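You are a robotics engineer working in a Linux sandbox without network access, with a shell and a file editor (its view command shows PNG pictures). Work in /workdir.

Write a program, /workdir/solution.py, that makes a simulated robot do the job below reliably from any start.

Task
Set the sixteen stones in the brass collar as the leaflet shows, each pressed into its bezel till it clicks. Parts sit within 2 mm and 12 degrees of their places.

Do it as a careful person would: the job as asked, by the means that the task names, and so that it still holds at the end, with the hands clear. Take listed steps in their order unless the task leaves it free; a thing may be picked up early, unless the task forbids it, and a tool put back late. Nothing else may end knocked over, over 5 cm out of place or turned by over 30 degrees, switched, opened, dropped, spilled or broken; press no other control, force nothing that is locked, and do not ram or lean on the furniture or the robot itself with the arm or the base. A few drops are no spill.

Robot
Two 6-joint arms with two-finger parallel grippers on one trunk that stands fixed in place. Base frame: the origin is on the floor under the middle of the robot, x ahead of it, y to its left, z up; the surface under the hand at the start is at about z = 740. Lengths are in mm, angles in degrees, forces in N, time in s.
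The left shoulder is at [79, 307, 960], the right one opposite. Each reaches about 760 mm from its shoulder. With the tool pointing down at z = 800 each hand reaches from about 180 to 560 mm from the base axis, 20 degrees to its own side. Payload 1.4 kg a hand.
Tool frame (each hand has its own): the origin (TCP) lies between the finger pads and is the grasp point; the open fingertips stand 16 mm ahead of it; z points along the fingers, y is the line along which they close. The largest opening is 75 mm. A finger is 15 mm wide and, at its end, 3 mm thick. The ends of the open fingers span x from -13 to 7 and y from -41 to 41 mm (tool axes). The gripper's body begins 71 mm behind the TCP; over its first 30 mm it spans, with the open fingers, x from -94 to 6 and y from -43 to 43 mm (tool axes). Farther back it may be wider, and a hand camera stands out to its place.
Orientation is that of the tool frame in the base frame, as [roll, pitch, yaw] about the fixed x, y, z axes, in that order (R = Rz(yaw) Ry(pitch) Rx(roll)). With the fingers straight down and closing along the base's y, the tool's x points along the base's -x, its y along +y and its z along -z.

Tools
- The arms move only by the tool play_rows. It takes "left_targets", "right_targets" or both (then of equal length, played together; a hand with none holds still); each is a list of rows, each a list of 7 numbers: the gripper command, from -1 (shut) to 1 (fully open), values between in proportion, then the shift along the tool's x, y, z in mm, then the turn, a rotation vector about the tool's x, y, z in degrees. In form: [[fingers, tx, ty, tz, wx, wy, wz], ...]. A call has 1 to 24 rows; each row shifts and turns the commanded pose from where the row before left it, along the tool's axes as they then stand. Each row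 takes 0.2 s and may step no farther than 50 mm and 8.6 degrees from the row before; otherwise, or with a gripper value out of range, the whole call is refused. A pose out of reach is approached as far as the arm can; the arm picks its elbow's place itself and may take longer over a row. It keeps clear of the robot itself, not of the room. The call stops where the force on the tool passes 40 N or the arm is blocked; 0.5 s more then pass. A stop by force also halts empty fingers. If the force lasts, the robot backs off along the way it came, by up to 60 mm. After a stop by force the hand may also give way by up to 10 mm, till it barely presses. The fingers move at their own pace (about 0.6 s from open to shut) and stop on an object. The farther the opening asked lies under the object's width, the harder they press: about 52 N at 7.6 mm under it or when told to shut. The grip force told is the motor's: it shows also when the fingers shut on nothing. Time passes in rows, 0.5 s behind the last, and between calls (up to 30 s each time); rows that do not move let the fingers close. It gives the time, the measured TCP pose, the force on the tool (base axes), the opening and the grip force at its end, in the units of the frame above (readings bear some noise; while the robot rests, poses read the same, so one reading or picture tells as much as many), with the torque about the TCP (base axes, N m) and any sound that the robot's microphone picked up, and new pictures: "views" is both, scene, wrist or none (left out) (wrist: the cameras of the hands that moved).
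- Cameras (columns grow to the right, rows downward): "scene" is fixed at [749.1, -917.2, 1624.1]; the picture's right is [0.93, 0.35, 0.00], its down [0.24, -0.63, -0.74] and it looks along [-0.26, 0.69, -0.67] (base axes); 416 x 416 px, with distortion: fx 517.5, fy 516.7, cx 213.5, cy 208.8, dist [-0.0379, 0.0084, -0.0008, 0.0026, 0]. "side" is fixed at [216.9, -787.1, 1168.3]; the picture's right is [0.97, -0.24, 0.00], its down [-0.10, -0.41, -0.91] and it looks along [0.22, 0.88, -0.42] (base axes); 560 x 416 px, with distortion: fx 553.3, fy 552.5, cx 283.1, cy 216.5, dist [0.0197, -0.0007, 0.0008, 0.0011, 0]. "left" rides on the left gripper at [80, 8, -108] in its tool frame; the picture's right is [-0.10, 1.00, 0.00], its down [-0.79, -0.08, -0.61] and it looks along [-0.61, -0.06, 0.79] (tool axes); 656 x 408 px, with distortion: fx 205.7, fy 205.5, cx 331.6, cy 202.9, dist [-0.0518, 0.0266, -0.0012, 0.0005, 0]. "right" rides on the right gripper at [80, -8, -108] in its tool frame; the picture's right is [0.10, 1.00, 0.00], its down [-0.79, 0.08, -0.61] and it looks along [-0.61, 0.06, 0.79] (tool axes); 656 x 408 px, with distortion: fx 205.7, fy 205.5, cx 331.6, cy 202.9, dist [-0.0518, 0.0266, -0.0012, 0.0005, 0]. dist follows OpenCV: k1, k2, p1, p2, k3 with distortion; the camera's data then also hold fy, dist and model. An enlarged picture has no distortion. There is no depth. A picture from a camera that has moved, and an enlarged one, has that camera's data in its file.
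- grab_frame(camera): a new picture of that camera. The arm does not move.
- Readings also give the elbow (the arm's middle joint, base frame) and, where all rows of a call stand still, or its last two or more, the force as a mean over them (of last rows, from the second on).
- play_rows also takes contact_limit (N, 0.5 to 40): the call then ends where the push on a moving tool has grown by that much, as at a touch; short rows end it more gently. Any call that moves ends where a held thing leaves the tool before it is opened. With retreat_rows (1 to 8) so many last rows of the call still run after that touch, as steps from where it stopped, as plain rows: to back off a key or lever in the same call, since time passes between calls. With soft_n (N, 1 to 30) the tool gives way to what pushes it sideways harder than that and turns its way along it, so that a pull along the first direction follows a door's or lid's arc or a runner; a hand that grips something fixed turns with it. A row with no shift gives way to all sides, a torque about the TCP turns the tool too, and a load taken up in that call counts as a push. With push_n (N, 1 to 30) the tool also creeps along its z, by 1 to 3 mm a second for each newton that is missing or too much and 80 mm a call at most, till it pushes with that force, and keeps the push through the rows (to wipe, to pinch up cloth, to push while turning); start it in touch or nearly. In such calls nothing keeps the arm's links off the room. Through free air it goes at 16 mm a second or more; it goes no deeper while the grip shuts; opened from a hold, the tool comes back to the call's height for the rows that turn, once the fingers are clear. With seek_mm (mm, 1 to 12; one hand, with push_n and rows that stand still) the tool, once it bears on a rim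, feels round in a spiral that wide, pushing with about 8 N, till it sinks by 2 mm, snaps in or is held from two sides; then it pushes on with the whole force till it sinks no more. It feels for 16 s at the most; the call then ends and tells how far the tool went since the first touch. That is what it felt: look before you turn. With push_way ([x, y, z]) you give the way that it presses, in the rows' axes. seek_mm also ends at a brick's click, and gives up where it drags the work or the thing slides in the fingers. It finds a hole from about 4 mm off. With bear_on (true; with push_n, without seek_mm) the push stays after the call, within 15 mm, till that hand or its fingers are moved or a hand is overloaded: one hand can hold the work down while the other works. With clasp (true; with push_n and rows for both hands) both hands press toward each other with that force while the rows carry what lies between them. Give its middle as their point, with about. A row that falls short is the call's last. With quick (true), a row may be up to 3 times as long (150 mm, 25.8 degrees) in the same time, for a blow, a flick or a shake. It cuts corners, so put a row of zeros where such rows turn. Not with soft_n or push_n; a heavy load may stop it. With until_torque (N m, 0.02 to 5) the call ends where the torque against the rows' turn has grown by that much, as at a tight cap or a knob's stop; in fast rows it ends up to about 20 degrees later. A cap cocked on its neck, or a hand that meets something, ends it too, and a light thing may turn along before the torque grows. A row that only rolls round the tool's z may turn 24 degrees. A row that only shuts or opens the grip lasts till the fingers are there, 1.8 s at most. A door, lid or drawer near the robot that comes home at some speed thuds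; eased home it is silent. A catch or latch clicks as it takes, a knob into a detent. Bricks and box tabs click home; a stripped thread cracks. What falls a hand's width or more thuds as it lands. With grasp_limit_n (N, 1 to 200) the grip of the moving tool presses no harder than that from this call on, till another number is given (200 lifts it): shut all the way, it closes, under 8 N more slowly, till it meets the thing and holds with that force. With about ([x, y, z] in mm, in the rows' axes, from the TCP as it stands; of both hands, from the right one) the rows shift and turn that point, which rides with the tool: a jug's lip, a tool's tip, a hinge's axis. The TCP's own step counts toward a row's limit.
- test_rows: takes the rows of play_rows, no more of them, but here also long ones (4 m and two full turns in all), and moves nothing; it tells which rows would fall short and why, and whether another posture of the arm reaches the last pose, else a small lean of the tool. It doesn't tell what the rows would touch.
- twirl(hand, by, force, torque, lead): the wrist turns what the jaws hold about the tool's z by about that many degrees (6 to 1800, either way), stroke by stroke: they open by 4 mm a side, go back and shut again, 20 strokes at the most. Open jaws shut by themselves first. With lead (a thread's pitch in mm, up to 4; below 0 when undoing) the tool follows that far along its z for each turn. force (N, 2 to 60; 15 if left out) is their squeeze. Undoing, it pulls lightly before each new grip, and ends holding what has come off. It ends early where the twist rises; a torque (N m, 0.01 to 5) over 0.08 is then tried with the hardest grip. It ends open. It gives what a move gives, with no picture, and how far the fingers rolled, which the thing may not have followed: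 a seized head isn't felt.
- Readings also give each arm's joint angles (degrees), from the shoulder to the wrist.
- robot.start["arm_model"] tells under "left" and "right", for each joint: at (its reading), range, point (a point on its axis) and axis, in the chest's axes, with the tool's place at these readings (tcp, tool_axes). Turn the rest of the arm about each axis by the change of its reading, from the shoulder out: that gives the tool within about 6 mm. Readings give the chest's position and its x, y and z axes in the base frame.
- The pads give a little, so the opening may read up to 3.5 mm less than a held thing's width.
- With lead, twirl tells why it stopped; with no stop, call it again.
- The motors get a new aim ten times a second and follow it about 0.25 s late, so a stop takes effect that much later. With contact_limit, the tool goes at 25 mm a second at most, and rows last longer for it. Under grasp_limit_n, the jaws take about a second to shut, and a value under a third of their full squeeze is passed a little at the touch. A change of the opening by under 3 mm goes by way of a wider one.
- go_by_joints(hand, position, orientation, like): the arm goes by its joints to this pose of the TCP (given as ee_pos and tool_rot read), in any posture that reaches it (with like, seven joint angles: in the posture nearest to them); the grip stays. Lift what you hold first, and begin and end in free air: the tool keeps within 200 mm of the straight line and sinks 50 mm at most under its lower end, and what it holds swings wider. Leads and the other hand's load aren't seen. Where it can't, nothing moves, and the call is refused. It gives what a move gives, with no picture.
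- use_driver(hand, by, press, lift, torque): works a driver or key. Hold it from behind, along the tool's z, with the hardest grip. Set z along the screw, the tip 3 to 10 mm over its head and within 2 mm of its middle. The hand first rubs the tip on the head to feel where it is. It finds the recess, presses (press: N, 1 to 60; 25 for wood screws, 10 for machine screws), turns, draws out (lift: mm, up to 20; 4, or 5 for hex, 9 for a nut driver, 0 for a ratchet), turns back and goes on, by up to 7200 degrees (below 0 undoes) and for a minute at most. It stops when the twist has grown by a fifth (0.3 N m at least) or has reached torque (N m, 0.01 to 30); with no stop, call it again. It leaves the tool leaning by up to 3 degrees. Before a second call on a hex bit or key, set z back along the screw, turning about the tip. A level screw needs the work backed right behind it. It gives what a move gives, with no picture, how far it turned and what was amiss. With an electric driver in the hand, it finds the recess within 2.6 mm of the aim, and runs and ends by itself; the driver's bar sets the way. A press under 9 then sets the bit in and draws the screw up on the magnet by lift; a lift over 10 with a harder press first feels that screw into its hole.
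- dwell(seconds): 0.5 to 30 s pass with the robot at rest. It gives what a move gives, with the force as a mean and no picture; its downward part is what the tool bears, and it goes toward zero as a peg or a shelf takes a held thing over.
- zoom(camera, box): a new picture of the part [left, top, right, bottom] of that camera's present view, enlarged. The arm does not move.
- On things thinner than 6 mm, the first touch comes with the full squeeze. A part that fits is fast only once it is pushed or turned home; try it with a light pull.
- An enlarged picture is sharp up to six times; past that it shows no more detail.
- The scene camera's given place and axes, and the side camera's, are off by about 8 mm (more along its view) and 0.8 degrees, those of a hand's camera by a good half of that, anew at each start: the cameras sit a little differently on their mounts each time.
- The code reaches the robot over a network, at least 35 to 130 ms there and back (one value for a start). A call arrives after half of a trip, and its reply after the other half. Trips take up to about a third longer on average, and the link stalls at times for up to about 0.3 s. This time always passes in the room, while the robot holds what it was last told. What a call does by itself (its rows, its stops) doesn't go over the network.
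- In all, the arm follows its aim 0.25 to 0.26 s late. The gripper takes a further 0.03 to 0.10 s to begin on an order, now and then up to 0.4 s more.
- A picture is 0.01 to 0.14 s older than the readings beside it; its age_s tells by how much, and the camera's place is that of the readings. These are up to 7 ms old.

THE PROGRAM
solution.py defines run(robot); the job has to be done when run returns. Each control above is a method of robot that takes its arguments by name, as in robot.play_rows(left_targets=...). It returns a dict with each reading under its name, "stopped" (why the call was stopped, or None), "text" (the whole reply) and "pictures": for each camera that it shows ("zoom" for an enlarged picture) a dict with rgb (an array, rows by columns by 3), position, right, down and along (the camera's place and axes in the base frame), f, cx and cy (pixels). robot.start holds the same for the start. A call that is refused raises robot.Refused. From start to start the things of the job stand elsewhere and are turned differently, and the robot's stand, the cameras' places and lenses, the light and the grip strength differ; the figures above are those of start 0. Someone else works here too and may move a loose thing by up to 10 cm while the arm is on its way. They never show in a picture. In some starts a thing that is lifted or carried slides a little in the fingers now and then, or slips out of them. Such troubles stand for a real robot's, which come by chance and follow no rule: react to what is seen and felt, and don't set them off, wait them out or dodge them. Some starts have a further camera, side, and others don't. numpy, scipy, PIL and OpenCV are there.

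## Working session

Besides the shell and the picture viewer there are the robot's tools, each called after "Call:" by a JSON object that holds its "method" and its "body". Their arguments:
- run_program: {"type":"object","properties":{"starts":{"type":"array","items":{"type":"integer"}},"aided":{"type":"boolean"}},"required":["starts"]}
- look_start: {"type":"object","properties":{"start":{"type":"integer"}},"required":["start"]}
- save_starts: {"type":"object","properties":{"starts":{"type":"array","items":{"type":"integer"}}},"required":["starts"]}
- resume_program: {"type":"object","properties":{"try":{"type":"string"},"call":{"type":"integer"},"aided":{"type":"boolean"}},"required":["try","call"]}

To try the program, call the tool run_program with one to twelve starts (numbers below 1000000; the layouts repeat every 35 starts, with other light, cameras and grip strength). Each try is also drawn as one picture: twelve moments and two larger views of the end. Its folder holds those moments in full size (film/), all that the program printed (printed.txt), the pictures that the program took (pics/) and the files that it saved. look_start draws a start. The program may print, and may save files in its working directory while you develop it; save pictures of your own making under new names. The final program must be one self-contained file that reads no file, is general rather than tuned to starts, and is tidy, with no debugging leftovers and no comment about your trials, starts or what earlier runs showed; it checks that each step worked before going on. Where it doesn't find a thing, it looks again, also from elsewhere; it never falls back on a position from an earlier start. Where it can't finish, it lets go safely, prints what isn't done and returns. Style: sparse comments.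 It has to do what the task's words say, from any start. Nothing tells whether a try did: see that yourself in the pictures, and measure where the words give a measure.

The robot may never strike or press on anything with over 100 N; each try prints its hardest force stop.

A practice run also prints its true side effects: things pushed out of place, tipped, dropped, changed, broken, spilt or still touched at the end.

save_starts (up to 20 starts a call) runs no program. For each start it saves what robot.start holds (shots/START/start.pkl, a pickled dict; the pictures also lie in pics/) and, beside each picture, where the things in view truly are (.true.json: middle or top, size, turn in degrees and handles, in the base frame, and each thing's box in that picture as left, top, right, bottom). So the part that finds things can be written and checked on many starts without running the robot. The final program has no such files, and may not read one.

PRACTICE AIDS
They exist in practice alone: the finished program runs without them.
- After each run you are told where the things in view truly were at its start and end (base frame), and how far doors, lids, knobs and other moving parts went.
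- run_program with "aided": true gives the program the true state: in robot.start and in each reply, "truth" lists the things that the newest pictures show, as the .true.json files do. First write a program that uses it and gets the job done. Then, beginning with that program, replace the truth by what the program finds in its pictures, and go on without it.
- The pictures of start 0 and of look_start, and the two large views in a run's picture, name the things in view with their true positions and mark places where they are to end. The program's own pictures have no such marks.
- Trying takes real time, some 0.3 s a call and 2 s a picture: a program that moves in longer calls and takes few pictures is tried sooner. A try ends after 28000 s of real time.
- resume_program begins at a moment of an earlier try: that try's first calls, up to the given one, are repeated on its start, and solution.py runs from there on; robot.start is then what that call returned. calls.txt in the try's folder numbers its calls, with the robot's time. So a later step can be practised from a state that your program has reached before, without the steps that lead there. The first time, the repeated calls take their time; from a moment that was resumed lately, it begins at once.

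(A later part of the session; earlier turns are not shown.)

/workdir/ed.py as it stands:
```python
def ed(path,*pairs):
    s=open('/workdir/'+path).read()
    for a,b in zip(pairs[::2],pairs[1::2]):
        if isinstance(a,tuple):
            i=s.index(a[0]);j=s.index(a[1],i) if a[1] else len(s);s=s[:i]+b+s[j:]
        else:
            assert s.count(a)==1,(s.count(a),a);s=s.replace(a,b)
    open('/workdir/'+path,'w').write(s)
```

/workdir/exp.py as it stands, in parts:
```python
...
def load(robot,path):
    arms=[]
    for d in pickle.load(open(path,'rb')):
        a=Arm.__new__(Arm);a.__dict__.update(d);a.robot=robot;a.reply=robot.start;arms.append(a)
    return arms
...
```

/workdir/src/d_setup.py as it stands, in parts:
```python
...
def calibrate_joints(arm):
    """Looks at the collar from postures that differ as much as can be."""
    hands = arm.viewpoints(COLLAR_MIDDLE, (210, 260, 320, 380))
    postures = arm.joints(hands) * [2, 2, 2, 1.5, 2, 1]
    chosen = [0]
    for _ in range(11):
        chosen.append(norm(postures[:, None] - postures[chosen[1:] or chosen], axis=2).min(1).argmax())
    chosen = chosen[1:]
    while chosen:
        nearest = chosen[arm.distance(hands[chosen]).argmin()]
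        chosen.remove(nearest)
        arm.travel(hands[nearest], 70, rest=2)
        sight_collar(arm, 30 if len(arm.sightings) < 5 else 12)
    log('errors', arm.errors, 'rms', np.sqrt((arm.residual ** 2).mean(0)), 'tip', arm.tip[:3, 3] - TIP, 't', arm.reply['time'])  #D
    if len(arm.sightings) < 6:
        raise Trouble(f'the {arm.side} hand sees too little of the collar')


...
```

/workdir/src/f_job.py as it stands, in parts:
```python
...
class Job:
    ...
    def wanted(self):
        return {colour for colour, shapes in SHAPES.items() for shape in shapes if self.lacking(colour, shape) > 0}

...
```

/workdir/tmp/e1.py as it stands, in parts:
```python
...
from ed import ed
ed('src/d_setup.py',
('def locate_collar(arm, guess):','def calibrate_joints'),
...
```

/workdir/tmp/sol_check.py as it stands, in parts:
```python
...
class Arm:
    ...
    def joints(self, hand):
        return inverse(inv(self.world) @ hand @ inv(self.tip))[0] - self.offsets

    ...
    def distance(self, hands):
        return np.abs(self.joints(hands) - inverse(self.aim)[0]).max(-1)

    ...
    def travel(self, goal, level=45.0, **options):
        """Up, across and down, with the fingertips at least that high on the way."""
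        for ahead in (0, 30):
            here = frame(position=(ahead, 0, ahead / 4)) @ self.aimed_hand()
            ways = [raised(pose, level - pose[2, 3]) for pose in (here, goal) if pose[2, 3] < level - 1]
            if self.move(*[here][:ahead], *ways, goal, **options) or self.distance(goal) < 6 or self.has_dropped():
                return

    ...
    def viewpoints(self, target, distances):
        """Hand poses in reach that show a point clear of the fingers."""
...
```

```bash
cd /workdir && cat src/a_model.py src/e_plan.py
```

```text
"""Sets the sixteen stones in the brass collar.

Places are given in the collar's frame: the origin is the middle of its ring on the
board, x leads away from the robot, z is up. A hand's frame has the tool's axes and its
origin between the fingertips, at their corner on the camera's side.
"""
import itertools
from dataclasses import dataclass

import cv2
import numpy as np
from scipy.optimize import approx_fprime, least_squares
from scipy.spatial.transform import Rotation
from scipy.special import softmax


# ---------------------------------------------------------------- geometry

def rot(vector):
    vector = np.array(vector, float)
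    return Rotation.from_rotvec(vector.reshape(-1, 3), degrees=True).as_matrix().reshape(*vector.shape, 3)


def rot_about(axis, degrees):
    return rot(np.multiply.outer(degrees, np.eye(3)[axis]))


def rotvec(rotation):
    return Rotation.from_matrix(rotation).as_rotvec(degrees=True)


def frame(rotation=np.eye(3), position=(0, 0, 0)):
    rotation, position = np.asarray(rotation), np.asarray(position)
    pose = np.zeros(np.broadcast_shapes(rotation.shape[:-2], position.shape[:-1]) + (4, 4))
    pose[..., :3, :3], pose[..., :3, 3], pose[..., 3, 3] = rotation, position, 1
    return pose


def raised(pose, height):
    return frame(position=(0, 0, height)) @ pose


def nudged(pose, step, pivot):
    """The pose shifted by step[:3] and turned by step[3:6] about a point."""
    turn = rot(step[3:6])
    return frame(turn, pivot + step[:3] - turn @ pivot) @ pose


def apply(pose, points):
    return points @ np.swapaxes(pose[..., :3, :3], -1, -2) + pose[..., None, :3, 3]


def circle(count):
    angles = np.arange(count) * 2 * np.pi / count
    return np.c_[np.cos(angles), np.sin(angles)]


def grid(*axes):
    return np.array(list(itertools.product(*axes)), float)


def unit(vectors):
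    return vectors / np.linalg.norm(vectors, axis=-1, keepdims=True)


def pointing(heading, tilt):
    """Fingers down, camera looking along the heading, tips led forward by the tilt."""
    return rot_about(2, heading) @ rot_about(1, 180 - np.asarray(tilt))


def azimuth(vectors):
    return np.degrees(np.arctan2(vectors[..., 1], vectors[..., 0]))


def wrapped(degrees, period=360):
    return (degrees + period / 2) % period - period / 2


def tilt_of(pose):
    return np.degrees(np.arccos(np.clip(pose[..., 2, 2], -1, 1)))


def flattened(pose):
    return frame(rot_about(2, azimuth(pose[..., :3, 0])), pose[..., :3, 3])


def on_board(pose, point):
    """The pose laid flat on the board, so that a point of it keeps its place as seen from above."""
    flat = flattened(pose)
    flat[:3, 3] = (flat[:3, 3] + apply(pose - flat, point)[0]) * [1, 1, 0]
    return flat


inv = np.linalg.inv
norm = np.linalg.norm


# ---------------------------------------------------------------- the kit

TABLE = -12.0
BOARD = np.array([[-165.0, -290.0], [95.0, 290.0]])
AREA = np.array([[-400.0, -450.0], [150.0, 450.0]])
EASEL = np.array([[100.0, -215.0], [400.0, 215.0]])
HALF_HEIGHT = 6.0
FLOOR, RIM = 1.5, 5.0
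SYMMETRY = {'small': 0, 'large': 0, 'oval': 180, 'square': 90, 'teardrop': 360}
NORMALS = circle(48)


def level_at(points, margin=0.0):
    """Height of the table, or of the board, under points."""
    within = (points[..., :2] > BOARD[0] - margin) & (points[..., :2] < BOARD[1] + margin)
    return np.where(within.all(-1), 0, TABLE)


def outline(shape, margin=0.0):
    if shape == 'oval':
        points = NORMALS * np.square([10.8, 7]) / norm(NORMALS * [10.8, 7], axis=1, keepdims=True)
    elif shape == 'square':
        points = np.sign(NORMALS @ [[1, 1e-3], [-1e-3, 1]]) * 5 + NORMALS * 2.5
    elif shape == 'teardrop':
        belly, point = NORMALS * 9.55 - [3.95, 0], np.where(NORMALS[:, 1:] > 0, [13.45, 1.5], [13.45, -1.5])
        points = np.where(((belly - point) * NORMALS).sum(1, keepdims=True) > 0, belly, point)
    else:
        points = NORMALS * (10 if shape == 'large' else 7.5)
    return points + NORMALS * margin


def stacked(*rings):
    return np.vstack([np.c_[ring, np.full(len(ring), z)] for ring, z in rings])


def stone_body(shape):
    wall = outline(shape)
    dome = [(wall * np.cos(angle), 7.9 + 4.3 * np.sin(angle)) for angle in np.radians([0, 19, 37, 55, 75])]
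    return stacked((outline(shape, -1), 0), (wall, 1.1), *dome) - [0, 0, HALF_HEIGHT]


BODY = {shape: stone_body(shape) for shape in SYMMETRY}


def on_arc(radius, degrees):
    return radius * np.array([-np.cos(np.radians(degrees)), np.sin(np.radians(degrees))])


class Bezel:
    def __init__(self, shape, colour, radius, degrees):
        self.shape, self.colour, self.place = shape, colour, on_arc(radius, degrees)
        self.name = f'{shape} {colour} stone at {degrees} degrees'
        self.seat = frame(position=[*self.place, FLOOR + HALF_HEIGHT])
        self.cup = stacked((outline(shape, 3.25) + self.place, 1), (outline(shape, 1.7) + self.place, RIM))


LEAFLET = (
    (('teardrop', 'teal', 116.5, [0]), ('large', 'red', 78, [0])),
    (('oval', 'blue', 112.5, [18, -18]), ('small', 'white', 78, [26, -26])),
    (('large', 'teal', 112.5, [36, -36]), ('square', 'blue', 78, [52, -52])),
    (('small', 'red', 78, [78, -78]), ('small', 'teal', 112.5, [72, -72]), ('oval', 'orange', 112.5, [54, -54])),
)
STEPS = [[Bezel(shape, colour, radius, angle) for shape, colour, radius, angles in step for angle in angles]
         for step in LEAFLET]
BEZELS = sum(STEPS, [])
CUPS = [bezel.cup for bezel in BEZELS]
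SHAPES = {bezel.colour: sorted({other.shape for other in BEZELS if other.colour == bezel.colour}) for bezel in BEZELS}
COLLAR_MIDDLE = np.array([-70.0, 0.0, 0.0])


def collar_links():
    def strip(start, end, width):
        side = unit(end - start)[::-1] * [-width / 2, width / 2]
        corners = np.array([start + side, end + side, end - side, start - side])
        return stacked((corners, 0), (corners, 1.2))

    links = [strip(on_arc(r, a), on_arc(r, a + 6), 6.4)
             for r, span in ((78, 78), (112.5, 72)) for a in range(-span, span, 6)]
    links += [strip(on_arc(60, a), on_arc(78, a), 4.4) for a in range(-78, 79, 26)]
    links += [strip(on_arc(78, a), on_arc(112.5, a), 4.4) for a in (-72, -54, 0, 54, 72)]
    return links + [stacked((NORMALS * 62, 0), (NORMALS * 62, 4), (NORMALS * 57, 10))]


LINKS = collar_links()


# ---------------------------------------------------------------- the robot's build

TIP = np.array([7.0, 0.0, 16.0])
WRIST = np.array([44.0, 0.0, 166.0])
SHOULDER, UPPER_ARM, FOREARM, WRIST_LINK, ELBOW_SET = 20.0, 264.0, 252.2, 74.1, 13.75
# depth behind the tip, width and thickness of a finger
FINGER = np.array([[0, 12, 3], [16, 27, 7.5], [40, 50, 26], [87, 101, 26]])


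def forward(angles):
    """Tool pose in the frame of the arm's foot."""
    base, shoulder, elbow, wrist, yaw, roll = np.moveaxis(angles, -1, 0)
    pitch = 180 - shoulder - elbow - wrist
    slopes = np.radians(np.stack([shoulder, shoulder + elbow - ELBOW_SET, 180 - pitch], -1))
    lengths = [UPPER_ARM, FOREARM, WRIST_LINK]
    centre = np.stack([SHOULDER + np.sin(slopes) @ lengths, 0 * base, np.cos(slopes) @ lengths], -1)
    rotation = rot_about(1, -pitch) @ rot_about(0, yaw) @ rot_about(1, 180) @ rot_about(2, roll)
    return frame(rot_about(2, base)) @ frame(rotation, centre + rotation @ WRIST)


def inverse(tool):
    """Joint angles for tool poses, and the reach that is left."""
    centre = tool[..., :3, 3] - tool[..., :3, :3] @ WRIST
    base = np.degrees(np.arctan2(centre[..., 1], centre[..., 0]))
    axes = rot_about(2, -base) @ tool[..., :3, :3]
    pitch = np.arctan2(axes[..., 0, 2], -axes[..., 2, 2])
    yaw = np.arcsin(np.clip(axes[..., 1, 2], -1, 1))
    roll = np.arctan2(axes[..., 1, 0], axes[..., 1, 1])
    out = norm(centre[..., :2], axis=-1) - SHOULDER - WRIST_LINK * np.sin(pitch)
    up = centre[..., 2] + WRIST_LINK * np.cos(pitch)
    span = np.hypot(out, up)
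    bend = np.arccos(np.clip((span ** 2 - UPPER_ARM ** 2 - FOREARM ** 2) / (2 * UPPER_ARM * FOREARM), -1, 1))
    shoulder = np.arctan2(out, up) - np.arctan2(FOREARM * np.sin(bend), UPPER_ARM + FOREARM * np.cos(bend))
    angles = np.degrees(np.stack([np.radians(base), shoulder, bend, np.pi - pitch - shoulder - bend, yaw, roll], -1))
    return angles + [0, 0, ELBOW_SET, -ELBOW_SET, 0, 0], UPPER_ARM + FOREARM - span


def finger_pieces(gap):
    return [np.array([[-x, sign * (gap / 2 + y), -depth]
                      for depth, width, thickness in FINGER[i:i + 2] for x in (0, width) for y in (0, thickness)])
            for sign in (1, -1) for i in range(len(FINGER) - 1)]


GRIPPER_BODY = grid((-110, -55, -15), (-45, -22, 0, 22, 45), (-80, -120))
CAMERA_BOX = grid((-12, 0, 12), (-23, -8, 8, 23), (-23, -11, 0)) @ rot_about(1, -37.5).T + [73, 0, -124]
WRIST_BOX = grid((-95, -10), (-40, 40), (-205,))
OUTERMOST = np.vstack([GRIPPER_BODY[[0, 1, 8, 9, 21, 29]], CAMERA_BOX[[0, 9, 24, 26, 33, 35]], WRIST_BOX])


# ---------------------------------------------------------------- choosing grasps

MARGINS = (0, 1, 2, 3, 5, 7)
TILTS = (-36, -28, -18, -8, 2, 12, 22, 30, 37, 43, 49, 53, 57)
DROP = RIM + 3 - FLOOR
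SAFE_REACH = 682.0


class Relief:
    """Heights of all that the hands must keep off, widened by each of the margins."""
    CORNER, SIZE = AREA[0] - 160, (np.ptp(AREA, axis=0) + 320).astype(int)

    def __init__(self, solids):
        heights = np.full(self.SIZE[::-1], TABLE, np.float32)
        solids = [stacked((grid(*BOARD.T), 0)), stacked((grid(*EASEL.T), 300)), *solids]
        for solid in sorted(solids, key=lambda solid: solid[:, 2].max()):
            fill_hull(heights, solid[:, :2] - self.CORNER, solid[:, 2].max())
        self.maps = np.dstack([cv2.dilate(heights, disc(2 * margin)) for margin in MARGINS])

    def heights(self, points):
        x, y = np.moveaxis(np.clip(points[..., :2] - self.CORNER + .5, 0, self.SIZE - 1).astype(int), -1, 0)
        return self.maps[y, x]

    def crowding(self, points):
        """A cost for each set of points that rises as they come near to something."""
        clear = (points[..., 2:] > self.heights(points) - .6).all(-2)
        return np.array([np.inf, 4, 2.5, 1.5, .8, .25, 0])[clear.sum(-1)]

    def screens(self, eye, rays, place):
        """Which lines of sight meet something before they come to a stone's place."""
        blocked = False
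        for height in (level_at(place, 2) if place[2] < 0 else 0) + np.arange(2, 15, 2.0):
            points = eye + rays * (height - eye[..., 2:]) / np.minimum(rays[..., 2:], -1e-3)
            before = ((points - place) * rays)[..., :2].sum(-1) < 0
            blocked = blocked | (before & (self.heights(points)[..., 1] > height))
        return blocked


def hand_points(narrow, wide):
    """Points of the hand and of the room that its fingers sweep between two openings."""
    depth, across, outward, sign = grid((0, 4, 8, 13, 19, 27), np.linspace(0, 1, 6), (0, .5, 1), (1, -1)).T
    width, thickness = (np.interp(depth, FINGER[:, 0], FINGER[:, i]) for i in (1, 2))
    y = sign * (narrow[:, None] / 2 * (1 - outward) + (wide[:, None] / 2 + thickness) * outward)
    fingers = np.stack(np.broadcast_arrays(-across * width, y, -depth), -1)
    rest = np.vstack([GRIPPER_BODY, CAMERA_BOX])
    return np.concatenate([fingers, np.broadcast_to(rest, (len(y), *rest.shape))], 1)


def heel(tilt):
    """How far the fingertips' other corner lies below the hand's origin."""
    return FINGER[0, 1] * np.sin(np.radians(np.maximum(-tilt, 0)))


def strain(arm, hands):
    """A cost for each pose that rises toward the arm's limits."""
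    ease = np.minimum(arm.ease(hands), arm.ease(raised(hands, 25)) + 1)
    return np.where(ease > 1.5, .12 * np.maximum(10 - ease, 0) + (arm.joints(hands)[..., 4] / 50) ** 2, np.inf)


def contacts(stone, across):
    """Where jaws that close along those directions meet a stone: its wall's line, its width and the wobble."""
    wall, local = outline(stone.shape), across @ stone.pose[:3, :3]
    ways = unit(local[:, :2] + 1e-9)
    one, other = (softmax(sign * ways @ wall.T / .1, axis=1) @ wall for sign in (1, -1))
    skew = np.abs(((one - other) * ways[:, ::-1] * [1, -1]).sum(1))
    lines = np.stack([np.c_[(one + other) / 2, np.full(len(ways), z)] for z in (-4.4, -1.5, 1.4)], 1)
    return apply(stone.pose, lines), np.ptp(stone.solid() @ across.T, axis=0), .5 * skew + 8 * np.abs(local[:, 2])


class Grasps:
    """The best grasp of a stone for each heading and tilt of a hand."""

    def __init__(self, arm, stone, relief):
        first = azimuth(stone.pose[:3, 2 if 25 < tilt_of(stone.pose) < 155 else 0])
        lifts, headroom = ((-1.5, 2.5), 2.5) if stone.vague else ((0, 3.5), 0)
        options = grid(first + np.arange(0, 360, 15), TILTS, range(-4, 13, 2), lifts, (8, 16))
        heading, tilt, ahead, lift, slack = options.T
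        rotations = pointing(heading, tilt)
        lines, width, wobble = contacts(stone, rotations[:, :, 1])
        places = lines[:, 1] - rot_about(2, heading)[:, :, 0] * ahead[:, None]
        places[:, 2] = stone.solid()[:, 2].min() + lift + heel(tilt)
        hands = frame(rotations, places)
        x, _, z = np.moveaxis(apply(inv(hands), lines), -1, 0)
        on_pad = np.clip(np.min([-x, -z, .73 * (FINGER[0, 1] + x - .94 * z)], 0), -1, 4.5).mean(1)
        costs = strain(arm, hands) + wobble + .2 * (width - width.min()) + .5 * (4.5 - on_pad) + .4 * lift
        costs += 1.5 * (slack < 10) + ((tilt - 12) / 25) ** 2 if stone.vague else .5 * (slack < 10)
        for failed in stone.failed_grasps:
            costs += 2.5 * (norm(rotvec(rotations @ failed.T), axis=1) < 25)
        costs[on_pad < 1] = np.inf
        open_ = np.isfinite(costs)
        points = hand_points(width[open_] - 2 * headroom, (width + slack)[open_])
        costs[open_] += relief.crowding(apply(raised(hands[open_], -headroom), points))
        rows = costs.reshape(24 * len(TILTS), -1)
        best = (rows.argmin(1) + np.arange(len(rows)) * rows.shape[1])[np.isfinite(rows.min(1))]
        self.hands, self.costs, self.tilts, self.wobble = hands[best], costs[best], tilt[best], wobble[best]
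        self.widths, self.gaps, self.lifts = width[best], (width + slack)[best], lift[best]
        self.arm, self.stone, self.held = arm, stone, inv(self.hands) @ stone.pose

    def plan(self, kind, index, end, cost):
        return Plan(kind, self.arm, self.stone, self.held[index], end, cost,
                    self.gaps[index], self.widths[index], self.wobble[index], self.lifts[index] == 0)


@dataclass
class Plan:
    """To set, relay or rake a stone: its pose in the hand's frame, and the hand's pose where it lets go."""
    kind: str
    arm: Arm
    stone: Stone
    held: np.ndarray
    end: np.ndarray
    cost: float
    gap: float
    width: float = 0.0
    wobble: float = 0.0
    touches: bool = False


def plan_setting(arm, stone, grasps, relief, seat):
    """How to take an upright stone straight to its bezel, if that can be done."""
    overhangs = stone.place[2] > 0 and (level_at(stone.solid()) < 0).any()
    if tilt_of(stone.pose) > 5 or overhangs or not len(grasps.costs):
        return None
    turns = frame(rot_about(2, np.arange(0, 360, SYMMETRY[stone.shape] or 15)))
    ends = (raised(seat, DROP) @ turns)[None] @ inv(grasps.held)[:, None]
    usable = (grasps.wobble < 1) & ((grasps.tilts < 35) | stone.staged)
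    costs = np.where(usable, grasps.costs + ((grasps.tilts - 8) / 25) ** 2, np.inf)[:, None] + strain(arm, ends)
    costs += np.abs(wrapped(azimuth(ends[..., :3, 1]) - 90 - azimuth(COLLAR_MIDDLE + [120, 0, 0] - seat[:3, 3]))) / 90
    which, turn = np.nonzero(costs < costs.min() + 8)
    if not len(which):
        return None
    points = hand_points(grasps.widths[which], grasps.widths[which] + 9)
    costs = costs[which, turn] + .6 * relief.crowding(apply(raised(ends[which, turn], -1.5), points))
    if np.isfinite(costs).any():
        best = costs.argmin()
        return grasps.plan('set', which[best], ends[which[best], turn[best]], costs[best])


def staging_spots(arm, relief):
    """A few level, free spots that both hands can reach."""
    spots = apply(arm.world @ inv(arm.foot), grid(range(340, 461, 10), range(-140, 141, 10), [0]))
    spots[:, 2] = level_at(spots)
    around = np.vstack([np.c_[circle(24) * radius, np.zeros(24)] for radius in range(0, 50, 7)])
    taken = relief.heights(spots[:, None] + around)[..., 2] != spots[:, 2:]
    room = np.where(taken, norm(around, axis=1), 50).min(1)
    merits = room - .05 * np.abs(norm(spots - arm.world[:3, 3], axis=1) - 420)
    chosen = []
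    while len(chosen) < 4 and (not chosen or merits.max() > 30):
        chosen.append(spots[merits.argmax()])
        merits[norm(spots - chosen[-1], axis=1) < 50] = -99
    return chosen


def plan_put_down(arm, held, shape, relief):
    """For each hold, the cost and the hand's pose that leave a stone most upright and easy to take again."""
    heading, tilt = grid(range(0, 360, 15), TILTS[:-1]).T
    lifts = np.outer(heel(tilt), [0, 0, 1])
    ends = np.array([frame(pointing(heading, tilt), spot + lifts) for spot in staging_spots(arm, relief)])
    points = hand_points(np.full(1, 12.0), np.full(1, 36.0))[0]
    costs = strain(arm, ends) + np.minimum(relief.crowding(apply(ends, points)), 60)
    extremes = costs.reshape(len(ends), 24, -1)[..., [0, -2]].sum(-1)
    next_flip = np.repeat(np.minimum(extremes, 8), len(TILTS) - 1)
    usable = np.isfinite(costs.ravel())
    ends, costs, next_flip = ends.reshape(-1, 4, 4)[usable], costs.ravel()[usable], next_flip[usable]
    poses = ends[None] @ held[:, None]
    leans = tilt_of(poses)
    falls = (poses[..., 2, :3] @ BODY[shape][::5].T).min(-1) + poses[..., 2, 3] - level_at(ends[:, :3, 3])
    turns = np.abs(wrapped(azimuth(poses[..., :3, 0]), SYMMETRY[shape] or 1e-6))
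    costs = costs + np.interp(leans, (0, 25, 45, 82, 95, 180), (0, 2, 10, 10, 12, 26)) + .25 * np.maximum(falls, 0)
    costs += np.where(leans < 45, turns / 25, next_flip / 2)
    return costs.min(1), ends[costs.argmin(1)]


def plan_relay(arm, stone, grasps, relief):
    """How to move a stone to a handy spot, where it can be grasped anew."""
    if not len(grasps.costs):
        return None
    costs, ends = plan_put_down(arm, grasps.held, stone.shape, relief)
    best = (costs + grasps.costs).argmin()
    return grasps.plan('relay', best, ends[best], costs[best] + grasps.costs[best])


def plan_rake(arm, stone, relief):
    """How to draw a stone nearer and onto free ground, with the flat side of the shut fingers."""
    outward, solid = unit((stone.place - arm.world[:3, 3]) * [1, 1, 0]), stone.solid()
    heading, tilt, roll = grid(azimuth(outward) + np.arange(-45, 46, 5), range(14, 63, 4), range(-70, 71, 10)).T
    rotations = pointing(heading, tilt) @ rot_about(2, roll)
    faces, across, along = np.moveaxis(rotations, -1, 0)
    ways, level = unit(faces * [1, 1, 0]), solid[:, 2].min()
    back = (faces @ (stone.place - solid).T).max(1) / (faces * ways).sum(1) + 3
    down = (stone.place[2] - level - FINGER[0, 2] * abs(across[:, 2])) / -along[:, 2]
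    hands = frame(rotations, stone.place - ways * back[:, None] + along * down[:, None])
    costs = 8 * ways @ outward + tilt / 40 + abs(roll) / 50
    for failed in stone.failed_grasps:
        costs += 1.5 * (norm(rotvec(rotations @ failed.T), axis=1) < 12)
    points, ring = hand_points(np.zeros(1), np.zeros(1))[0], np.c_[circle(24) * 13, np.zeros(24)]
    costs += np.minimum(strain(arm, frame(position=5 * outward) @ hands), 8) / 2
    for length in (0, 15, 30, 45):
        ends = frame(position=length * ways) @ hands
        ground = relief.heights(stone.place + length * ways[:, None] + ring)
        costs += 10 * (ground > level + 3).mean((1, 2)) + (strain(arm, ends) + relief.crowding(apply(ends, points))) / 4
        costs[level_at(ends[:, :3, 3], -4) < level - 3] = np.inf
    best = costs.argmin()
    if np.isfinite(costs[best]):
        return Plan('rake', arm, stone, inv(hands[best]) @ stone.pose, ends[best], costs[best], gap=0, touches=True)
```

```bash
cd /workdir && python - <<'E'
from ed import ed
ed('src/d_setup.py',
'''    hands = arm.viewpoints(COLLAR_MIDDLE, (210, 260, 320, 380))
    postures = arm.joints(hands) * [2, 2, 2, 1.5, 2, 1]
    chosen = [0]
''','''    def views():
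        hands = arm.viewpoints(COLLAR_MIDDLE, (210, 260, 320, 380))
        return hands, arm.joints(hands) * [2, 2, 2, 1.5, 2, 1]

    postures, chosen = views()[1], [0]
''',
'''    chosen = chosen[1:]
    while chosen:
        nearest = chosen[arm.distance(hands[chosen]).argmin()]
        chosen.remove(nearest)
        arm.travel(hands[nearest], 70, rest=2)
''','''    wanted = list(postures[chosen[1:]])
    while wanted:
        hands, postures = views()
        hands = hands[norm(postures[:, None] - wanted, axis=2).argmin(0)]
        nearest = arm.distance(hands).argmin()
        del wanted[nearest]
        arm.travel(hands[nearest], 70, rest=2)
''')
E
ls shots | tr '\n' ' '; ls shots/3 shots/3/pics; python - <<'E'
import json,glob
f=glob.glob('/workdir/shots/3/pics/*scene*.true.json')[0]
t=json.load(open(f))
print(type(t), len(t))
for x in (t if isinstance(t,list) else t.get('things',t)): print(json.dumps(x)[:300])
E
```

```text
0 1 10 11 12 13 14 15 16 17 18 19 2 20 21 22 23 24 25 26 27 28 29 3 30 31 32 33 34 4 5 6 7 8 9 shots/3:
pics
start.pkl

shots/3/pics:
000_left.json
000_left.png
000_left.true.json
000_right.json
000_right.png
000_right.true.json
000_scene.json
000_scene.png
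000_scene.true.json
000_side.json
000_side.png
000_side.true.json
<class 'dict'> 2
{"name": "small round red stone", "centre": [612.0, 330.0, 758.0], "size": [15.0, 15.0, 12.0], "yaw": -123.0, "tilt": 0, "foot_top_z": [752.0, 764.0], "box": [261, 355, 268, 363]}
{"name": "square blue stone", "centre": [587.0, -311.0, 746.0], "size": [15.0, 15.0, 12.0], "yaw": 71.0, "tilt": 0, "foot_top_z": [740.0, 752.0], "box": [78, 171, 85, 179]}
{"name": "small round white stone", "centre": [313.0, 159.0, 746.0], "size": [15.0, 15.0, 12.0], "yaw": 74.0, "tilt": 0, "foot_top_z": [740.0, 752.0], "box": [287, 214, 293, 221]}
{"name": "large round red stone", "centre": [403.0, -226.0, 746.0], "size": [20.0, 20.0, 12.0], "yaw": 142.0, "tilt": 0, "foot_top_z": [740.0, 752.0], "box": [151, 148, 160, 155]}
{"name": "small round white stone", "centre": [427.0, 163.0, 758.0], "size": [15.0, 15.0, 12.0], "yaw": 31.0, "tilt": 0, "foot_top_z": [752.0, 764.0], "box": [257, 243, 264, 251]}
{"name": "square blue stone", "centre": [340.0, -89.0, 746.0], "size": [15.0, 15.0, 12.0], "yaw": 103.0, "tilt": 0, "foot_top_z": [740.0, 752.0], "box": [205, 163, 212, 170]}
{"name": "small round red stone", "centre": [544.0, 352.0, 747.0], "size": [15.0, 15.0, 12.0], "yaw": 0.0, "tilt": 90, "foot_top_z": [738.0, 757.0], "box": [288, 339, 296, 347]}
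{"name": "small round teal stone", "centre": [401.0, 242.0, 746.0], "size": [15.0, 15.0, 12.0], "yaw": 55.0, "tilt": 0, "foot_top_z": [740.0, 752.0], "box": [290, 260, 298, 267]}
{"name": "oval orange stone", "centre": [322.0, 266.0, 746.0], "size": [14.0, 22.0, 12.0], "yaw": 180.0, "tilt": 0, "foot_top_z": [740.0, 752.0], "box": [319, 243, 328, 252]}
{"name": "large round teal stone", "centre": [367.0, 72.0, 746.0], "size": [20.0, 20.0, 12.0], "yaw": 24.0, "tilt": 0, "foot_top_z": [740.0, 752.0], "box": [244, 205, 252, 214]}
{"name": "oval blue stone", "centre": [409.0, -65.0, 747.0], "size": [14.0, 22.0, 12.0], "yaw": 110.0, "tilt": 90, "foot_top_z": [739.0, 755.0], "box": [192, 184, 201, 191]}
{"name": "teardrop teal stone", "centre": [560.0, 252.0, 758.0], "size": [19.0, 27.0, 12.0], "yaw": -170.0, "tilt": 0, "foot_top_z": [752.0, 764.0], "box": [246, 310, 258, 320]}
{"name": "oval blue stone", "centre": [544.0, -98.0, 758.0], "size": [14.0, 22.0, 12.0], "yaw": 143.0, "tilt": 0, "foot_top_z": [752.0, 764.0], "box": [145, 207, 150, 216]}
{"name": "large round teal stone", "centre": [474.0, 294.0, 758.0], "size": [20.0, 20.0, 12.0], "yaw": 165.0, "tilt": 0, "foot_top_z": [752.0, 764.0], "box": [288, 294, 298, 304]}
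{"name": "oval orange stone", "centre": [444.0, -181.0, 758.0], "size": [14.0, 22.0, 12.0], "yaw": -23.0, "tilt": 0, "foot_top_z": [752.0, 764.0], "box": [152, 163, 158, 172]}
{"name": "small round teal stone", "centre": [644.0, -126.0, 758.0], "size": [15.0, 15.0, 12.0], "yaw": 40.0, "tilt": 0, "foot_top_z": [752.0, 764.0], "box": [105, 227, 112, 235]}
```

```bash
cd /workdir && cat src/b_vision.py src/bb_stones.py
```

```text
# ---------------------------------------------------------------- pictures

DETAIL = 7.0


def camera_pose(picture):
    axes = np.column_stack([picture['right'], picture['down'], picture['along']])
    return frame(Rotation.from_matrix(axes).as_matrix(), picture['position'])


class View:
    """An undistorted picture with its camera's pose and the solids that hide parts of it."""

    def __init__(self, picture, pose, screens=()):
        self.rgb, self.f, self.pose = picture['rgb'], picture['f'], pose
        self.centre = np.array([picture['cx'], picture['cy']])
        self.hidden = self.cover(screens)

    def project(self, points, pose=None):
        pose = self.pose if pose is None else pose
        local = (points - pose[:3, 3]) @ pose[:3, :3]
        return local[..., :2] / np.maximum(local[..., 2:], 5) * self.f + self.centre

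    def rays(self, pixels):
        flat = (np.asarray(pixels, float) - self.centre) / self.f
        return unit(np.concatenate([flat, np.ones_like(flat[..., :1])], -1) @ self.pose[:3, :3].T)

    def on_level(self, pixels, z):
        rays = self.rays(pixels)
        return self.pose[:3, 3] + rays * (z - self.pose[2, 3]) / np.minimum(rays[..., 2:], -1e-3)

    def scale(self, point):
        return self.f / ((point - self.pose[:3, 3]) @ self.pose[:3, 2])

    def cover(self, solids):
        mask = np.zeros(self.rgb.shape[:2], np.uint8)
        for solid in solids:
            fill_hull(mask, self.project(solid), 1)
        return mask

    def closeup(self, point, span, relief=None):
        """What the camera would show, at DETAIL pixels to the millimetre, if it faced the point."""
        along = unit(point - self.pose[:3, 3])
        right = unit(np.cross(along, [0, 1e-3, 1]))
        size, distance = int(span * DETAIL), norm(point - self.pose[:3, 3])
        lens = {'rgb': np.zeros((size, size, 3)), 'f': DETAIL * distance, 'cx': size / 2, 'cy': size / 2}
        near = View(lens, frame(np.column_stack([right, np.cross(along, right), along]), self.pose[:3, 3]))
        rays = near.rays(np.stack(np.meshgrid(range(size), range(size)), -1))
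        pixels = self.project(self.pose[:3, 3] + 100 * rays)
        near.rgb, near.hidden = sample(self.rgb, pixels), sample(self.hidden, pixels, 1)
        if relief:
            near.hidden |= relief.screens(self.pose[:3, 3], rays, point)
        return near


def fill_hull(image, pixels, value):
    hull = cv2.convexHull(pixels.astype(np.float32))
    cv2.fillConvexPoly(image, np.round(hull * 8).astype(np.int32), float(value), shift=3)


def sample(image, pixels, outside=None):
    border = {'borderMode': cv2.BORDER_REPLICATE} if outside is None else {'borderValue': outside}
    return cv2.remap(image, pixels.astype(np.float32), None, cv2.INTER_LINEAR, **border)


def blurred(image, sigma):
    return cv2.GaussianBlur(image.astype(np.float32), (0, 0), sigma)


def disc(size):
    return cv2.getStructuringElement(cv2.MORPH_ELLIPSE, (int(size) | 1,) * 2)


def peaks(slopes, offsets):
    """Where each row of slopes is highest, between its samples, and how high."""
    rows = np.arange(len(slopes))
    best = slopes[:, 1:-1].argmax(1) + 1
    before, top, after = (slopes[rows, best + step] for step in (-1, 0, 1))
    between = np.clip((before - after) / np.minimum(2 * (before - 2 * top + after), -1e-6), -1, 1)
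    return offsets[best] + between * (offsets[1] - offsets[0]), top


def brassiness(rgb):
    smooth = blurred(rgb, .8)
    return (smooth[..., 0] - smooth[..., 2]) / (smooth[..., 0] + smooth[..., 2] + 30)


def find_collar(view, guess, spread, turns):
    """Best match of the collar's plan round a guessed pose: the score and the pose."""
    pitch, half = 1.5, 150
    axis = np.arange(-half - spread, half + spread, pitch)
    ground = np.stack([*np.meshgrid(axis, axis), np.full((len(axis),) * 2, 2.0)], -1)
    pixels = view.project(apply(guess, ground))
    plan = np.clip(sample(brassiness(view.rgb), pixels, 0), 0, .25)
    best = (-1, guess)
    for turn in turns:
        pattern = np.zeros((int(2 * half / pitch),) * 2, np.float32)
        for solid in CUPS + LINKS:
            fill_hull(pattern, ((solid @ rot_about(2, turn).T)[:, :2] + half) / pitch, 1)
        _, score, _, corner = cv2.minMaxLoc(cv2.matchTemplate(plan, blurred(pattern, 1), cv2.TM_CCOEFF_NORMED))
        if score > best[0]:
            best = score, guess @ frame(rot_about(2, turn), [*(np.array(corner) * pitch - spread), 0])
    return best


def align_to_collar(view, slack, stones=(), least=40, firmness=.1):
    """Corrects the view's pose by the bezels' edges; returns their middle, or None if they don't fit."""
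    brass = blurred(view.rgb, .8) @ np.float32([2, 0, -1.5]) / 400
    blocked = cv2.dilate(view.hidden | view.cover(stones), np.ones((7, 7), np.uint8)).astype(np.float32)
    start = view.pose
    if slack > 1:
        pad = int(slack * view.scale(COLLAR_MIDDLE)) + 2
        shape = view.cover(CUPS + LINKS)
        pattern = blurred(shape, 2) - blurred(shape, 10)
        seen = np.clip(brassiness(view.rgb), 0, .25)
        seen = cv2.copyMakeBorder((seen - blurred(seen, 10)) * (1 - blocked), *[pad] * 4, cv2.BORDER_CONSTANT)
        u, v = np.array(cv2.minMaxLoc(cv2.matchTemplate(seen, pattern, cv2.TM_CCORR))[3]) - pad
        middle = (np.array(view.rgb.shape[1::-1]) / 2)
        now, then = view.rays([middle + [u, v], middle])
        view.pose = nudged(view.pose, np.r_[0, 0, 0, np.degrees(np.cross(now, then))], view.pose[:3, 3])
    for reach in (10, 7, 5, 3, 3) if slack > 10 else (6, 3, 3):
        points, pixels, normals = [], [], []
        for cup in CUPS:
            flat = view.project(cup).astype(np.float32)
            rim = cv2.convexHull(flat, returnPoints=False)[:, 0]
            along = np.roll(flat[rim], -1, 0) - np.roll(flat[rim], 1, 0) + 1e-6
            points.append(cup[rim]), pixels.append(flat[rim]), normals.append(unit(along[:, ::-1] * [1, -1]))
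        points, pixels, normals = map(np.vstack, (points, pixels, normals))
        offsets = np.arange(-reach, reach + .1, .5)
        lines = pixels[:, None] + normals[:, None] * offsets[:, None]
        across = sample(brass, lines)
        found, strength = peaks(across[:, :-2] - across[:, 2:], offsets[1:-1])
        metal = sample(view.cover(CUPS + LINKS).astype(np.float32), lines[:, offsets > 2])
        good = (strength > .03) & (metal.max(1) < .5) & (sample(blocked, lines, 1).max(1) == 0)
        if good.sum() < least:
            break
        points, normals, edges = points[good], normals[good], (pixels + normals * found[:, None])[good]
        middle = points.mean(0)

        def misfit(step):
            pose = nudged(view.pose, step, middle)
            gaps = ((view.project(points, pose) - edges) * normals).sum(1)
            change = pose @ inv(start)
            return np.r_[np.arcsinh(gaps * 9 / reach) * reach / 9,
                         firmness * (apply(change, middle)[0] - middle) / 5, firmness * rotvec(change[:3, :3])]

        fit = least_squares(misfit, np.zeros(6), max_nfev=12)
        view.pose = nudged(view.pose, fit.x, middle)
    else:
        view.quality = good.sum(), np.median(np.abs(fit.fun))  #D
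        if np.median(np.abs(fit.fun)) < .45:
            return middle
    view.pose = start
    return None


def finger_ends(view):
    """The fingertips' outer edges on the plane of their near faces, for a view posed in the hand's frame."""
    light = blurred(view.rgb.max(2), .7)
    dark = light < (np.percentile(light, 30) + np.percentile(light, 1)) / 2
    _, labels = cv2.connectedComponents(dark.astype(np.uint8))
    widths = np.bincount(labels[-1])[1:]
    if (widths > 30).sum() < 2:
        return None
    eye, faces = view.pose[:3, 3], []
    for label in np.argsort(widths)[-2:] + 1:
        rays = view.rays(np.argwhere(labels == label)[:, ::-1])
        faces.append(eye - rays * eye[0] / rays[:, :1])
    ends = []
    for face, outer in zip(sorted(faces, key=lambda face: face[:, 1].mean()), (6, 94)):
        top = np.sort(face[:, 2])[-4:].mean()
        ends.append([0, np.percentile(face[face[:, 2] > top - 2.5, 1], outer), top])
    return np.array(ends)


# ---------------------------------------------------------------- stones in pictures

EDGE_BIAS = 0.05
SOFT = .9


def tint(rgb, colour, scale):
    """Above 0 where a picture, at that many pixels to the millimetre, looks like such a stone."""
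    red, green, blue = np.moveaxis(np.log(blurred(rgb, .6 + .1 * scale) + 12), -1, 0)
    warm, yellow = red - green, green - blue
    if colour == 'white':
        light = np.logaddexp(blue, red - 1.2)
        coarse = blurred(cv2.resize(light, None, fx=1 / scale, fy=1 / scale, interpolation=cv2.INTER_AREA), 1)
        ring = cv2.circle(np.zeros((35, 35), np.uint8), (17, 17), 17, 1)
        around = cv2.resize(cv2.erode(cv2.dilate(coarse, ring), np.ones((15, 15))), light.shape[::-1])
        return np.min([light - around - .07, .3 - yellow, yellow + .15, .22 - abs(warm)], 0)
    if colour == 'orange':
        return np.min([yellow - .64, .75 - warm, 2 * (warm - .14 - .1 * yellow)], 0)
    return {'red': warm - .4 - .3 * np.maximum(yellow, 0), 'teal': -warm - .35, 'blue': -yellow - .28}[colour]


def patches(mask, scale):
    """Centres of the stone-sized patches of a mask."""
    mask = cv2.morphologyEx(mask.astype(np.uint8), cv2.MORPH_CLOSE, disc(2 * scale))
    _, _, stats, centres = cv2.connectedComponentsWithStats(cv2.morphologyEx(mask, cv2.MORPH_OPEN, disc(6 * scale)))
    areas = stats[1:, cv2.CC_STAT_AREA] / scale ** 2
    return centres[1:][(areas > 50) & (areas < 1200)]


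def spot_stones(view):
    """Colours and rough places of what may be stones."""
    scale, found = 1.5, []
    ground = np.stack(np.meshgrid(*[np.arange(*span, 1 / scale) for span in AREA.T], [0.0]), -1)[:, :, 0]
    pixels = view.project(ground)
    plan = sample(view.rgb, pixels)
    seen = (sample(view.hidden, pixels, 1) == 0) & (unit(view.pose[:3, 3] - ground)[..., 2] > .5)
    seen &= (ground[..., :2] < EASEL[0]).any(-1) | (ground[..., :2] > EASEL[1]).any(-1)
    for colour in SHAPES:
        for centre in patches((tint(plan, colour, scale) > 0) & seen, scale):
            pixel = view.project(np.r_[AREA[0] + centre / scale, 0])
            place = view.on_level(pixel, HALF_HEIGHT)
            found.append((colour, place if level_at(place) == 0 else view.on_level(pixel, TABLE + HALF_HEIGHT)))
    return found


def best_loop(scores, stiffness):
    """One column for each row of a closed band, with high scores and few jumps."""
    count, columns = len(scores), np.arange(scores.shape[1])
    jumps = stiffness * np.abs(columns[:, None] - columns) ** 1.5
    total, sources = np.zeros(len(columns)), []
    for row in np.vstack([scores[count // 2:], scores, scores[:count // 2]]):
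        options = total - jumps
        sources.append(options.argmax(1))
        total = options.max(1) + row
    path = [total.argmax()]
    for source in sources[:0:-1]:
        path.append(source[path[-1]])
    return np.array(path[::-1][count - count // 2:][:count])


def hull_sides(pixels):
    corners = cv2.convexHull(pixels.astype(np.float32))[:, 0].astype(float)
    sides = np.roll(corners, -1, 0) - corners
    return corners, sides, unit(sides[:, ::-1] * [1, -1] + 1e-12)


def round_hull(pixels, values):
    """Values at even steps along the hull of their pixels, and the hull's normals there."""
    order = cv2.convexHull(pixels.astype(np.float32), returnPoints=False)[:, 0]
    corners = np.c_[pixels, values][np.r_[order, order[0]]]
    ends = np.r_[0, np.cumsum(norm(np.diff(corners[:, :2], axis=0), axis=1))]
    ring = np.column_stack([np.interp(np.linspace(0, ends[-1], 96, endpoint=False), ends, axis) for axis in corners.T])
    return ring[:, 2:], unit((np.roll(ring, -2, 0) - np.roll(ring, 2, 0))[:, 1::-1] * [1, -1])


def edge_strength(lines):
    """For colours along outward lines; a shadow's far side grows lighter, and so counts less."""
    slopes = np.gradient(lines, axis=1)
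    lighter = slopes.mean(2, keepdims=True)
    return norm(np.dstack([slopes - lighter, np.maximum(-2 * lighter, .3 * lighter)]), axis=2)


def trace(view, colour, guess, reach):
    """Points of a stone's outline in a close-up, within reach of the hull of guessed pixels."""
    ring, normals = round_hull(guess, guess)
    offsets = np.arange(-int(reach * DETAIL) - 2, int(reach * DETAIL) + 3.0)
    lines = ring[:, None] + normals[:, None] * offsets[:, None]
    free = sample(blurred(view.hidden, 2.5), lines, 1) < .02
    fine, coarse = (edge_strength(sample(np.log(blurred(view.rgb, sigma) + 25), lines)) for sigma in (.5, 3.5))
    edges = np.maximum(fine - SOFT * coarse, 0) * free
    inside = np.clip(sample(tint(view.rgb, colour, DETAIL), lines) / .1, -1, 1) * free
    inside = np.where(inside < 0, inside * np.interp(normals[:, 1:], (-.6, .2), (.4, .03)), inside)
    path = best_loop((np.sqrt(edges / .1) + np.cumsum(inside, 1) / DETAIL)[:, 2:-2], .12) + 2
    rows, near = np.arange(len(path))[:, None], path[:, None] + np.arange(-2, 3)
    shift, strength = peaks(edges[rows, near], np.arange(-2.0, 3))
    return (ring + normals * (offsets[path] + shift)[:, None])[free[rows, near].all(1) & (strength > .008)]


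def find_outline(view, colour, place, slack, relief=None):
    """A close-up of the patch of that colour that is nearest to a place, and its outline."""
    near = view.closeup(place, 2 * slack + 40)
    centres = patches((tint(near.rgb, colour, DETAIL) > 0) & (near.hidden == 0), DETAIL)
    centre = min(centres, key=lambda centre: norm(centre - near.centre), default=None)
    if centre is None or norm(centre - near.centre) > slack * DETAIL:
        return None
    for _ in range(2):
        place = near.pose[:3, 3] + near.rays(centre) * norm(place - near.pose[:3, 3])
        near = view.closeup(place, 44, relief)
        edges = trace(near, colour, near.centre + circle(48) * 10.5 * DETAIL, 7)
        if len(edges) < 30:
            return None
        centre = (edges.min(0) + edges.max(0)) / 2
    edges = trace(near, colour, edges, 2)
    return (near, edges) if len(edges) >= 30 else None


def outline_gaps(view, edges, points):
    """How far edge pixels lie outside the outline of a convex solid, in millimetres."""
    corners, _, normals = hull_sides(view.project(points))
    return (edges @ normals.T - (corners * normals).sum(1)).max(1) / DETAIL + EDGE_BIAS


def fit_outlines(outlines, shape, pose, turns, shifts):
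    """Fits one turn, and a shift for each outline; the rows of turns and shifts are likely steps.

    Returns the mean pose and each outline's misfit.
    """
    def poses(amounts):
        turn = amounts[:len(turns)] @ turns
        return [nudged(pose, np.r_[part @ shifts, turn], pose[:3, 3])
                for part in amounts[len(turns):].reshape(len(outlines), -1)]

    def gaps(amounts):
        return [outline_gaps(*seen, apply(moved, BODY[shape])) for seen, moved in zip(outlines, poses(amounts))]

    def misfit(amounts):
        return np.concatenate(gaps(amounts) + [amounts * .15])

    amounts = np.zeros(len(turns) + len(shifts) * len(outlines))
    for scale in (1.0, .15):
        amounts = least_squares(misfit, amounts, lambda x: approx_fprime(x, misfit, .003), loss='cauchy',
                                f_scale=scale, max_nfev=12, ftol=1e-3).x
    misfits = [.15 * np.log1p((part / .15) ** 2).mean() ** .5 for part in gaps(amounts)]
    return np.mean(poses(amounts), 0), np.array(misfits)


def plainness(near, shape, pose, poses, sigma):
    """How sharply each point of a stone's outline shows at poses close to one pose, and the outline's normals."""
    solid, logs = apply(pose, BODY[shape]), np.log(blurred(near.rgb, sigma) + 25)
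    ring, normals = round_hull(near.project(solid), solid)
    pixels = near.project(apply(poses @ inv(pose), ring))
    down, right = (sample(slope, pixels) for slope in np.gradient(logs - blurred(logs, 2 + 2 * sigma), axis=(0, 1)))
    x, y = normals.T[..., None]
    sharp = np.maximum(norm(right * x + down * y, axis=2) - norm(right * y - down * x, axis=2), 0)
    free = sample(blurred(near.hidden, 2.5), pixels, 1) < .05
    return np.where(free, sharp / (sharp + .012), .25), normals


def follow(view, stone, pose, doubt):
    """Finds a held stone by its edges, above or below where the picture should show it."""
    near, across = view.closeup(pose[:3, 3], 44), view.hand[:3, 1]
    turns = np.arange(-4, 5) * doubt * 1.5 if SYMMETRY[stone.shape] else [0]
    along, aside, turn = grid(np.arange(-6, 6.01, .12), np.arange(-.6, .61, .2), turns).T
    places = pose[:3, 3] + np.outer(along, np.cross(near.pose[:3, 2], across)) + np.outer(aside, across)
    poses = frame(rot_about(2, turn) @ pose[:3, :3], places)
    merits, normals = plainness(near, stone.shape, pose, poses, .8)
    upper, lower = (np.maximum(merits[:, sign * normals[:, 1] > .4].mean(1) - .15, 0) for sign in (-1, 1))
    costs = np.minimum((along / doubt) ** 2 / 2, 5) + (aside / .4) ** 2 / 2 + (turn / doubt / 2) ** 2 / 2
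    best = (70 * np.sqrt(upper * lower) - costs).argmax()
    draw(near, [apply(poses[best], BODY[stone.shape])])  #D
    follow.quality = upper[best], lower[best]  #D
    return poses[best]


def locate(view, stone, pose, relief, reach=11):
    """Finds a free stone by its edges, near a pose and turned alike; None if it isn't so."""
    near = view.closeup(pose[:3, 3], 34 + 2 * reach, relief)
    steps = grid(*[np.arange(-reach, reach + .1, .3)] * 2)
    poses = frame(position=steps @ near.pose[:3, :2].T) @ pose
    merits, normals = plainness(near, stone.shape, pose, poses, 1.3)
    sides = np.array([merits[:, normals @ way > .5].mean(1) for way in circle(6)])
    scores = np.sqrt(sides).mean(0) ** 2
    best = (scores - .004 * norm(steps, axis=1)).argmax()
    solid = apply(poses[best], BODY[stone.shape])
    coloured = (tint(near.rgb, stone.colour, DETAIL)[near.cover([solid]) > 0] > -.1).mean()
    edges = trace(near, stone.colour, near.project(solid), .8)
    locate.quality = [scores[best], coloured, 1]  #D
    draw(near, [solid], edges)  #D
    if scores[best] < (.45 if coloured > .04 else .65) or len(edges) < 30:
        return None
    fitted, (misfit,) = fit_outlines([(near, edges)], stone.shape, poses[best], np.eye(3)[2:] * 5, np.eye(3) * 2.5)
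    locate.quality[2] = misfit  #D
    return fitted if misfit < .19 and norm((fitted - poses[best])[:3, 3]) < 9 else None


locate.quality = [0, 0, 0]  #D
def orientations(shape):
    tilts = [(tilt, way) for tilt in range(0, 181, 15)
             for way in np.linspace(0, 360, int(24 * np.sin(np.radians(tilt))) + 1, endpoint=False)]
    tilt, way, spin = np.array([(*lean, spin) for lean in tilts for spin in range(0, SYMMETRY[shape] or 1, 15)]).T
    return rot_about(2, way) @ rot_about(1, tilt) @ rot_about(2, spin)


def rough_misfits(view, edges, shape, rotations, place):
    """Compares the outline's extent in all directions with that of the stone, turned in those ways."""
    ways = circle(24)
    broken = np.maximum(*(norm(edges - np.roll(edges, step, 0), axis=1) for step in (1, -1))) > 3 * DETAIL
    whole = ~broken[(edges @ ways.T).argmax(0)]
    ways = ways[whole] if whole.sum() > 6 else ways
    seen = (edges @ ways.T).max(0) / view.scale(place)
    extents = (BODY[shape][::2] @ (np.swapaxes(rotations, 1, 2) @ view.pose[:3, :2] @ ways.T)).max(1)
    return np.abs((extents - seen) @ (np.eye(len(ways)) - ways @ np.linalg.pinv(ways))).mean(1)


def meeting_point(outlines):
    """Where the lines of sight to the outlines' middles come nearest to each other."""
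    weights, sums = 0, 0
    for view, edges in outlines:
        ray = view.rays((edges.min(0) + edges.max(0)) / 2)
        across = np.eye(3) - .98 * np.outer(ray, ray)
        weights, sums = weights + across, sums + across @ (view.pose[:3, 3] + ray * view.f / DETAIL)
    return np.linalg.solve(weights, sums)


def identify(outlines, colour):
    """The stone that best explains the outlines, or None, and its lead over any other reading."""
    outlines, results = list(filter(None, outlines)), []
    if len(outlines) < 2:
        return None, 0
    place = meeting_point(outlines)
    for shape in SHAPES[colour]:
        rotations = orientations(shape)
        costs = np.mean([rough_misfits(*seen, shape, rotations, place) for seen in outlines], 0)
        for _ in range(5):
            best = rotations[costs.argmin()]
            if costs.min() < 1.2:
                pose, misfits = fit_outlines(outlines, shape, frame(best, place), np.eye(3) * 15, np.eye(3) * 4)
                results.append((np.log(misfits).sum() + .1 * (tilt_of(pose) > 10), shape, pose, misfits))
            costs[rotations[:, :, 2] @ best[:, 2] > .8] = 99
    if not results:
        return None, 0
    cost, shape, pose, misfits = min(results, key=lambda result: result[0])
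    rivals = [other[0] for other in results if other[1] != shape or other[2][:3, 2] @ pose[:3, 2] < .8]
    log('   id', shape, round(tilt_of(pose)), misfits * 100, round(min(rivals, default=cost + 1) - cost, 2)) if VERBOSE else 0  #D
    if np.sort(misfits)[len(misfits) // 2] > .15:
        return None, 0
    return Stone(colour, shape, pose), min(rivals, default=cost + 1) - cost


class Stone:
    """A loose stone. One on the collar is vague: its place is known, the rest is a guess."""

    def __init__(self, colour, shape, pose, vague=False):
        self.colour, self.shape, self.pose, self.vague = colour, shape, pose, vague
        self.failed_grasps, self.staged = [], False
        if tilt_of(pose) < 10:
            self.pose = flattened(pose)

    @property
    def place(self):
        return self.pose[:3, 3]

    def solid(self):
        return apply(self.pose, BODY[self.shape])

    def settle(self):
        """Takes the arm's errors out of the pose: the stone rests on the table or the board."""
        bottom = self.solid()[:, 2].min()
        edge = np.minimum(self.place[:2] - BOARD[0], BOARD[1] - self.place[:2])
        level = 0 if edge.min() > 6 or (edge.min() > -6 and bottom > TABLE / 2) else TABLE
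        self.pose = raised(self.pose, level - bottom)
        outward = np.eye(3)[edge.argmin()] * np.sign(self.place - [*BOARD.mean(0), 0])
        for _ in range(12):
            if (self.solid()[:, 2] < level_at(self.solid()) - 1).any():
                self.pose = frame(position=outward * .5) @ self.pose
```

```bash
cd /workdir && python - <<'E'
import json,glob,collections
t=json.load(open('/workdir/shots/3/pics/000_scene.true.json'))
print(t.keys())
for k,v in t.items():
    if k!='things': print(k, json.dumps(v)[:1500])
print([x for x in t['things'] if 'stone' not in x['name']])
c=collections.Counter()
for s in range(35):
    names={}
    for f in glob.glob(f'/workdir/shots/{s}/pics/000_*.true.json'):
        for x in json.load(open(f))['things']: names[(x['name'],tuple(x['centre']))]=1
    c[tuple(sorted(collections.Counter(n for n,_ in names).items()))]+=1
for k,v in c.items(): print(v,k)
E
cat start0/pics/000_scene.json | head -50
```

```text
dict_keys(['time_s', 'things'])
time_s 0.0
[]
1 (('brass collar', 1), ('large round red stone', 1), ('large round teal stone', 2), ('oval blue stone', 2), ('oval orange stone', 2), ('small round red stone', 2), ('small round teal stone', 2), ('small round white stone', 1), ('square blue stone', 2), ('teardrop teal stone', 1))
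34 (('large round red stone', 1), ('large round teal stone', 2), ('oval blue stone', 2), ('oval orange stone', 2), ('small round red stone', 2), ('small round teal stone', 2), ('small round white stone', 2), ('square blue stone', 2), ('teardrop teal stone', 1))
{"position": [749.1, -917.2, 1624.1], "right": [0.9349, 0.355, 0.0], "down": [0.2378, -0.6262, -0.7425], "along": [-0.2636, 0.6941, -0.6698], "f": 517.5, "cx": 213.5, "cy": 208.8, "fy": 516.7, "dist": [-0.0379, 0.0084, -0.0008, 0.0026, 0], "model": "radial", "age_s": 0.046}
```

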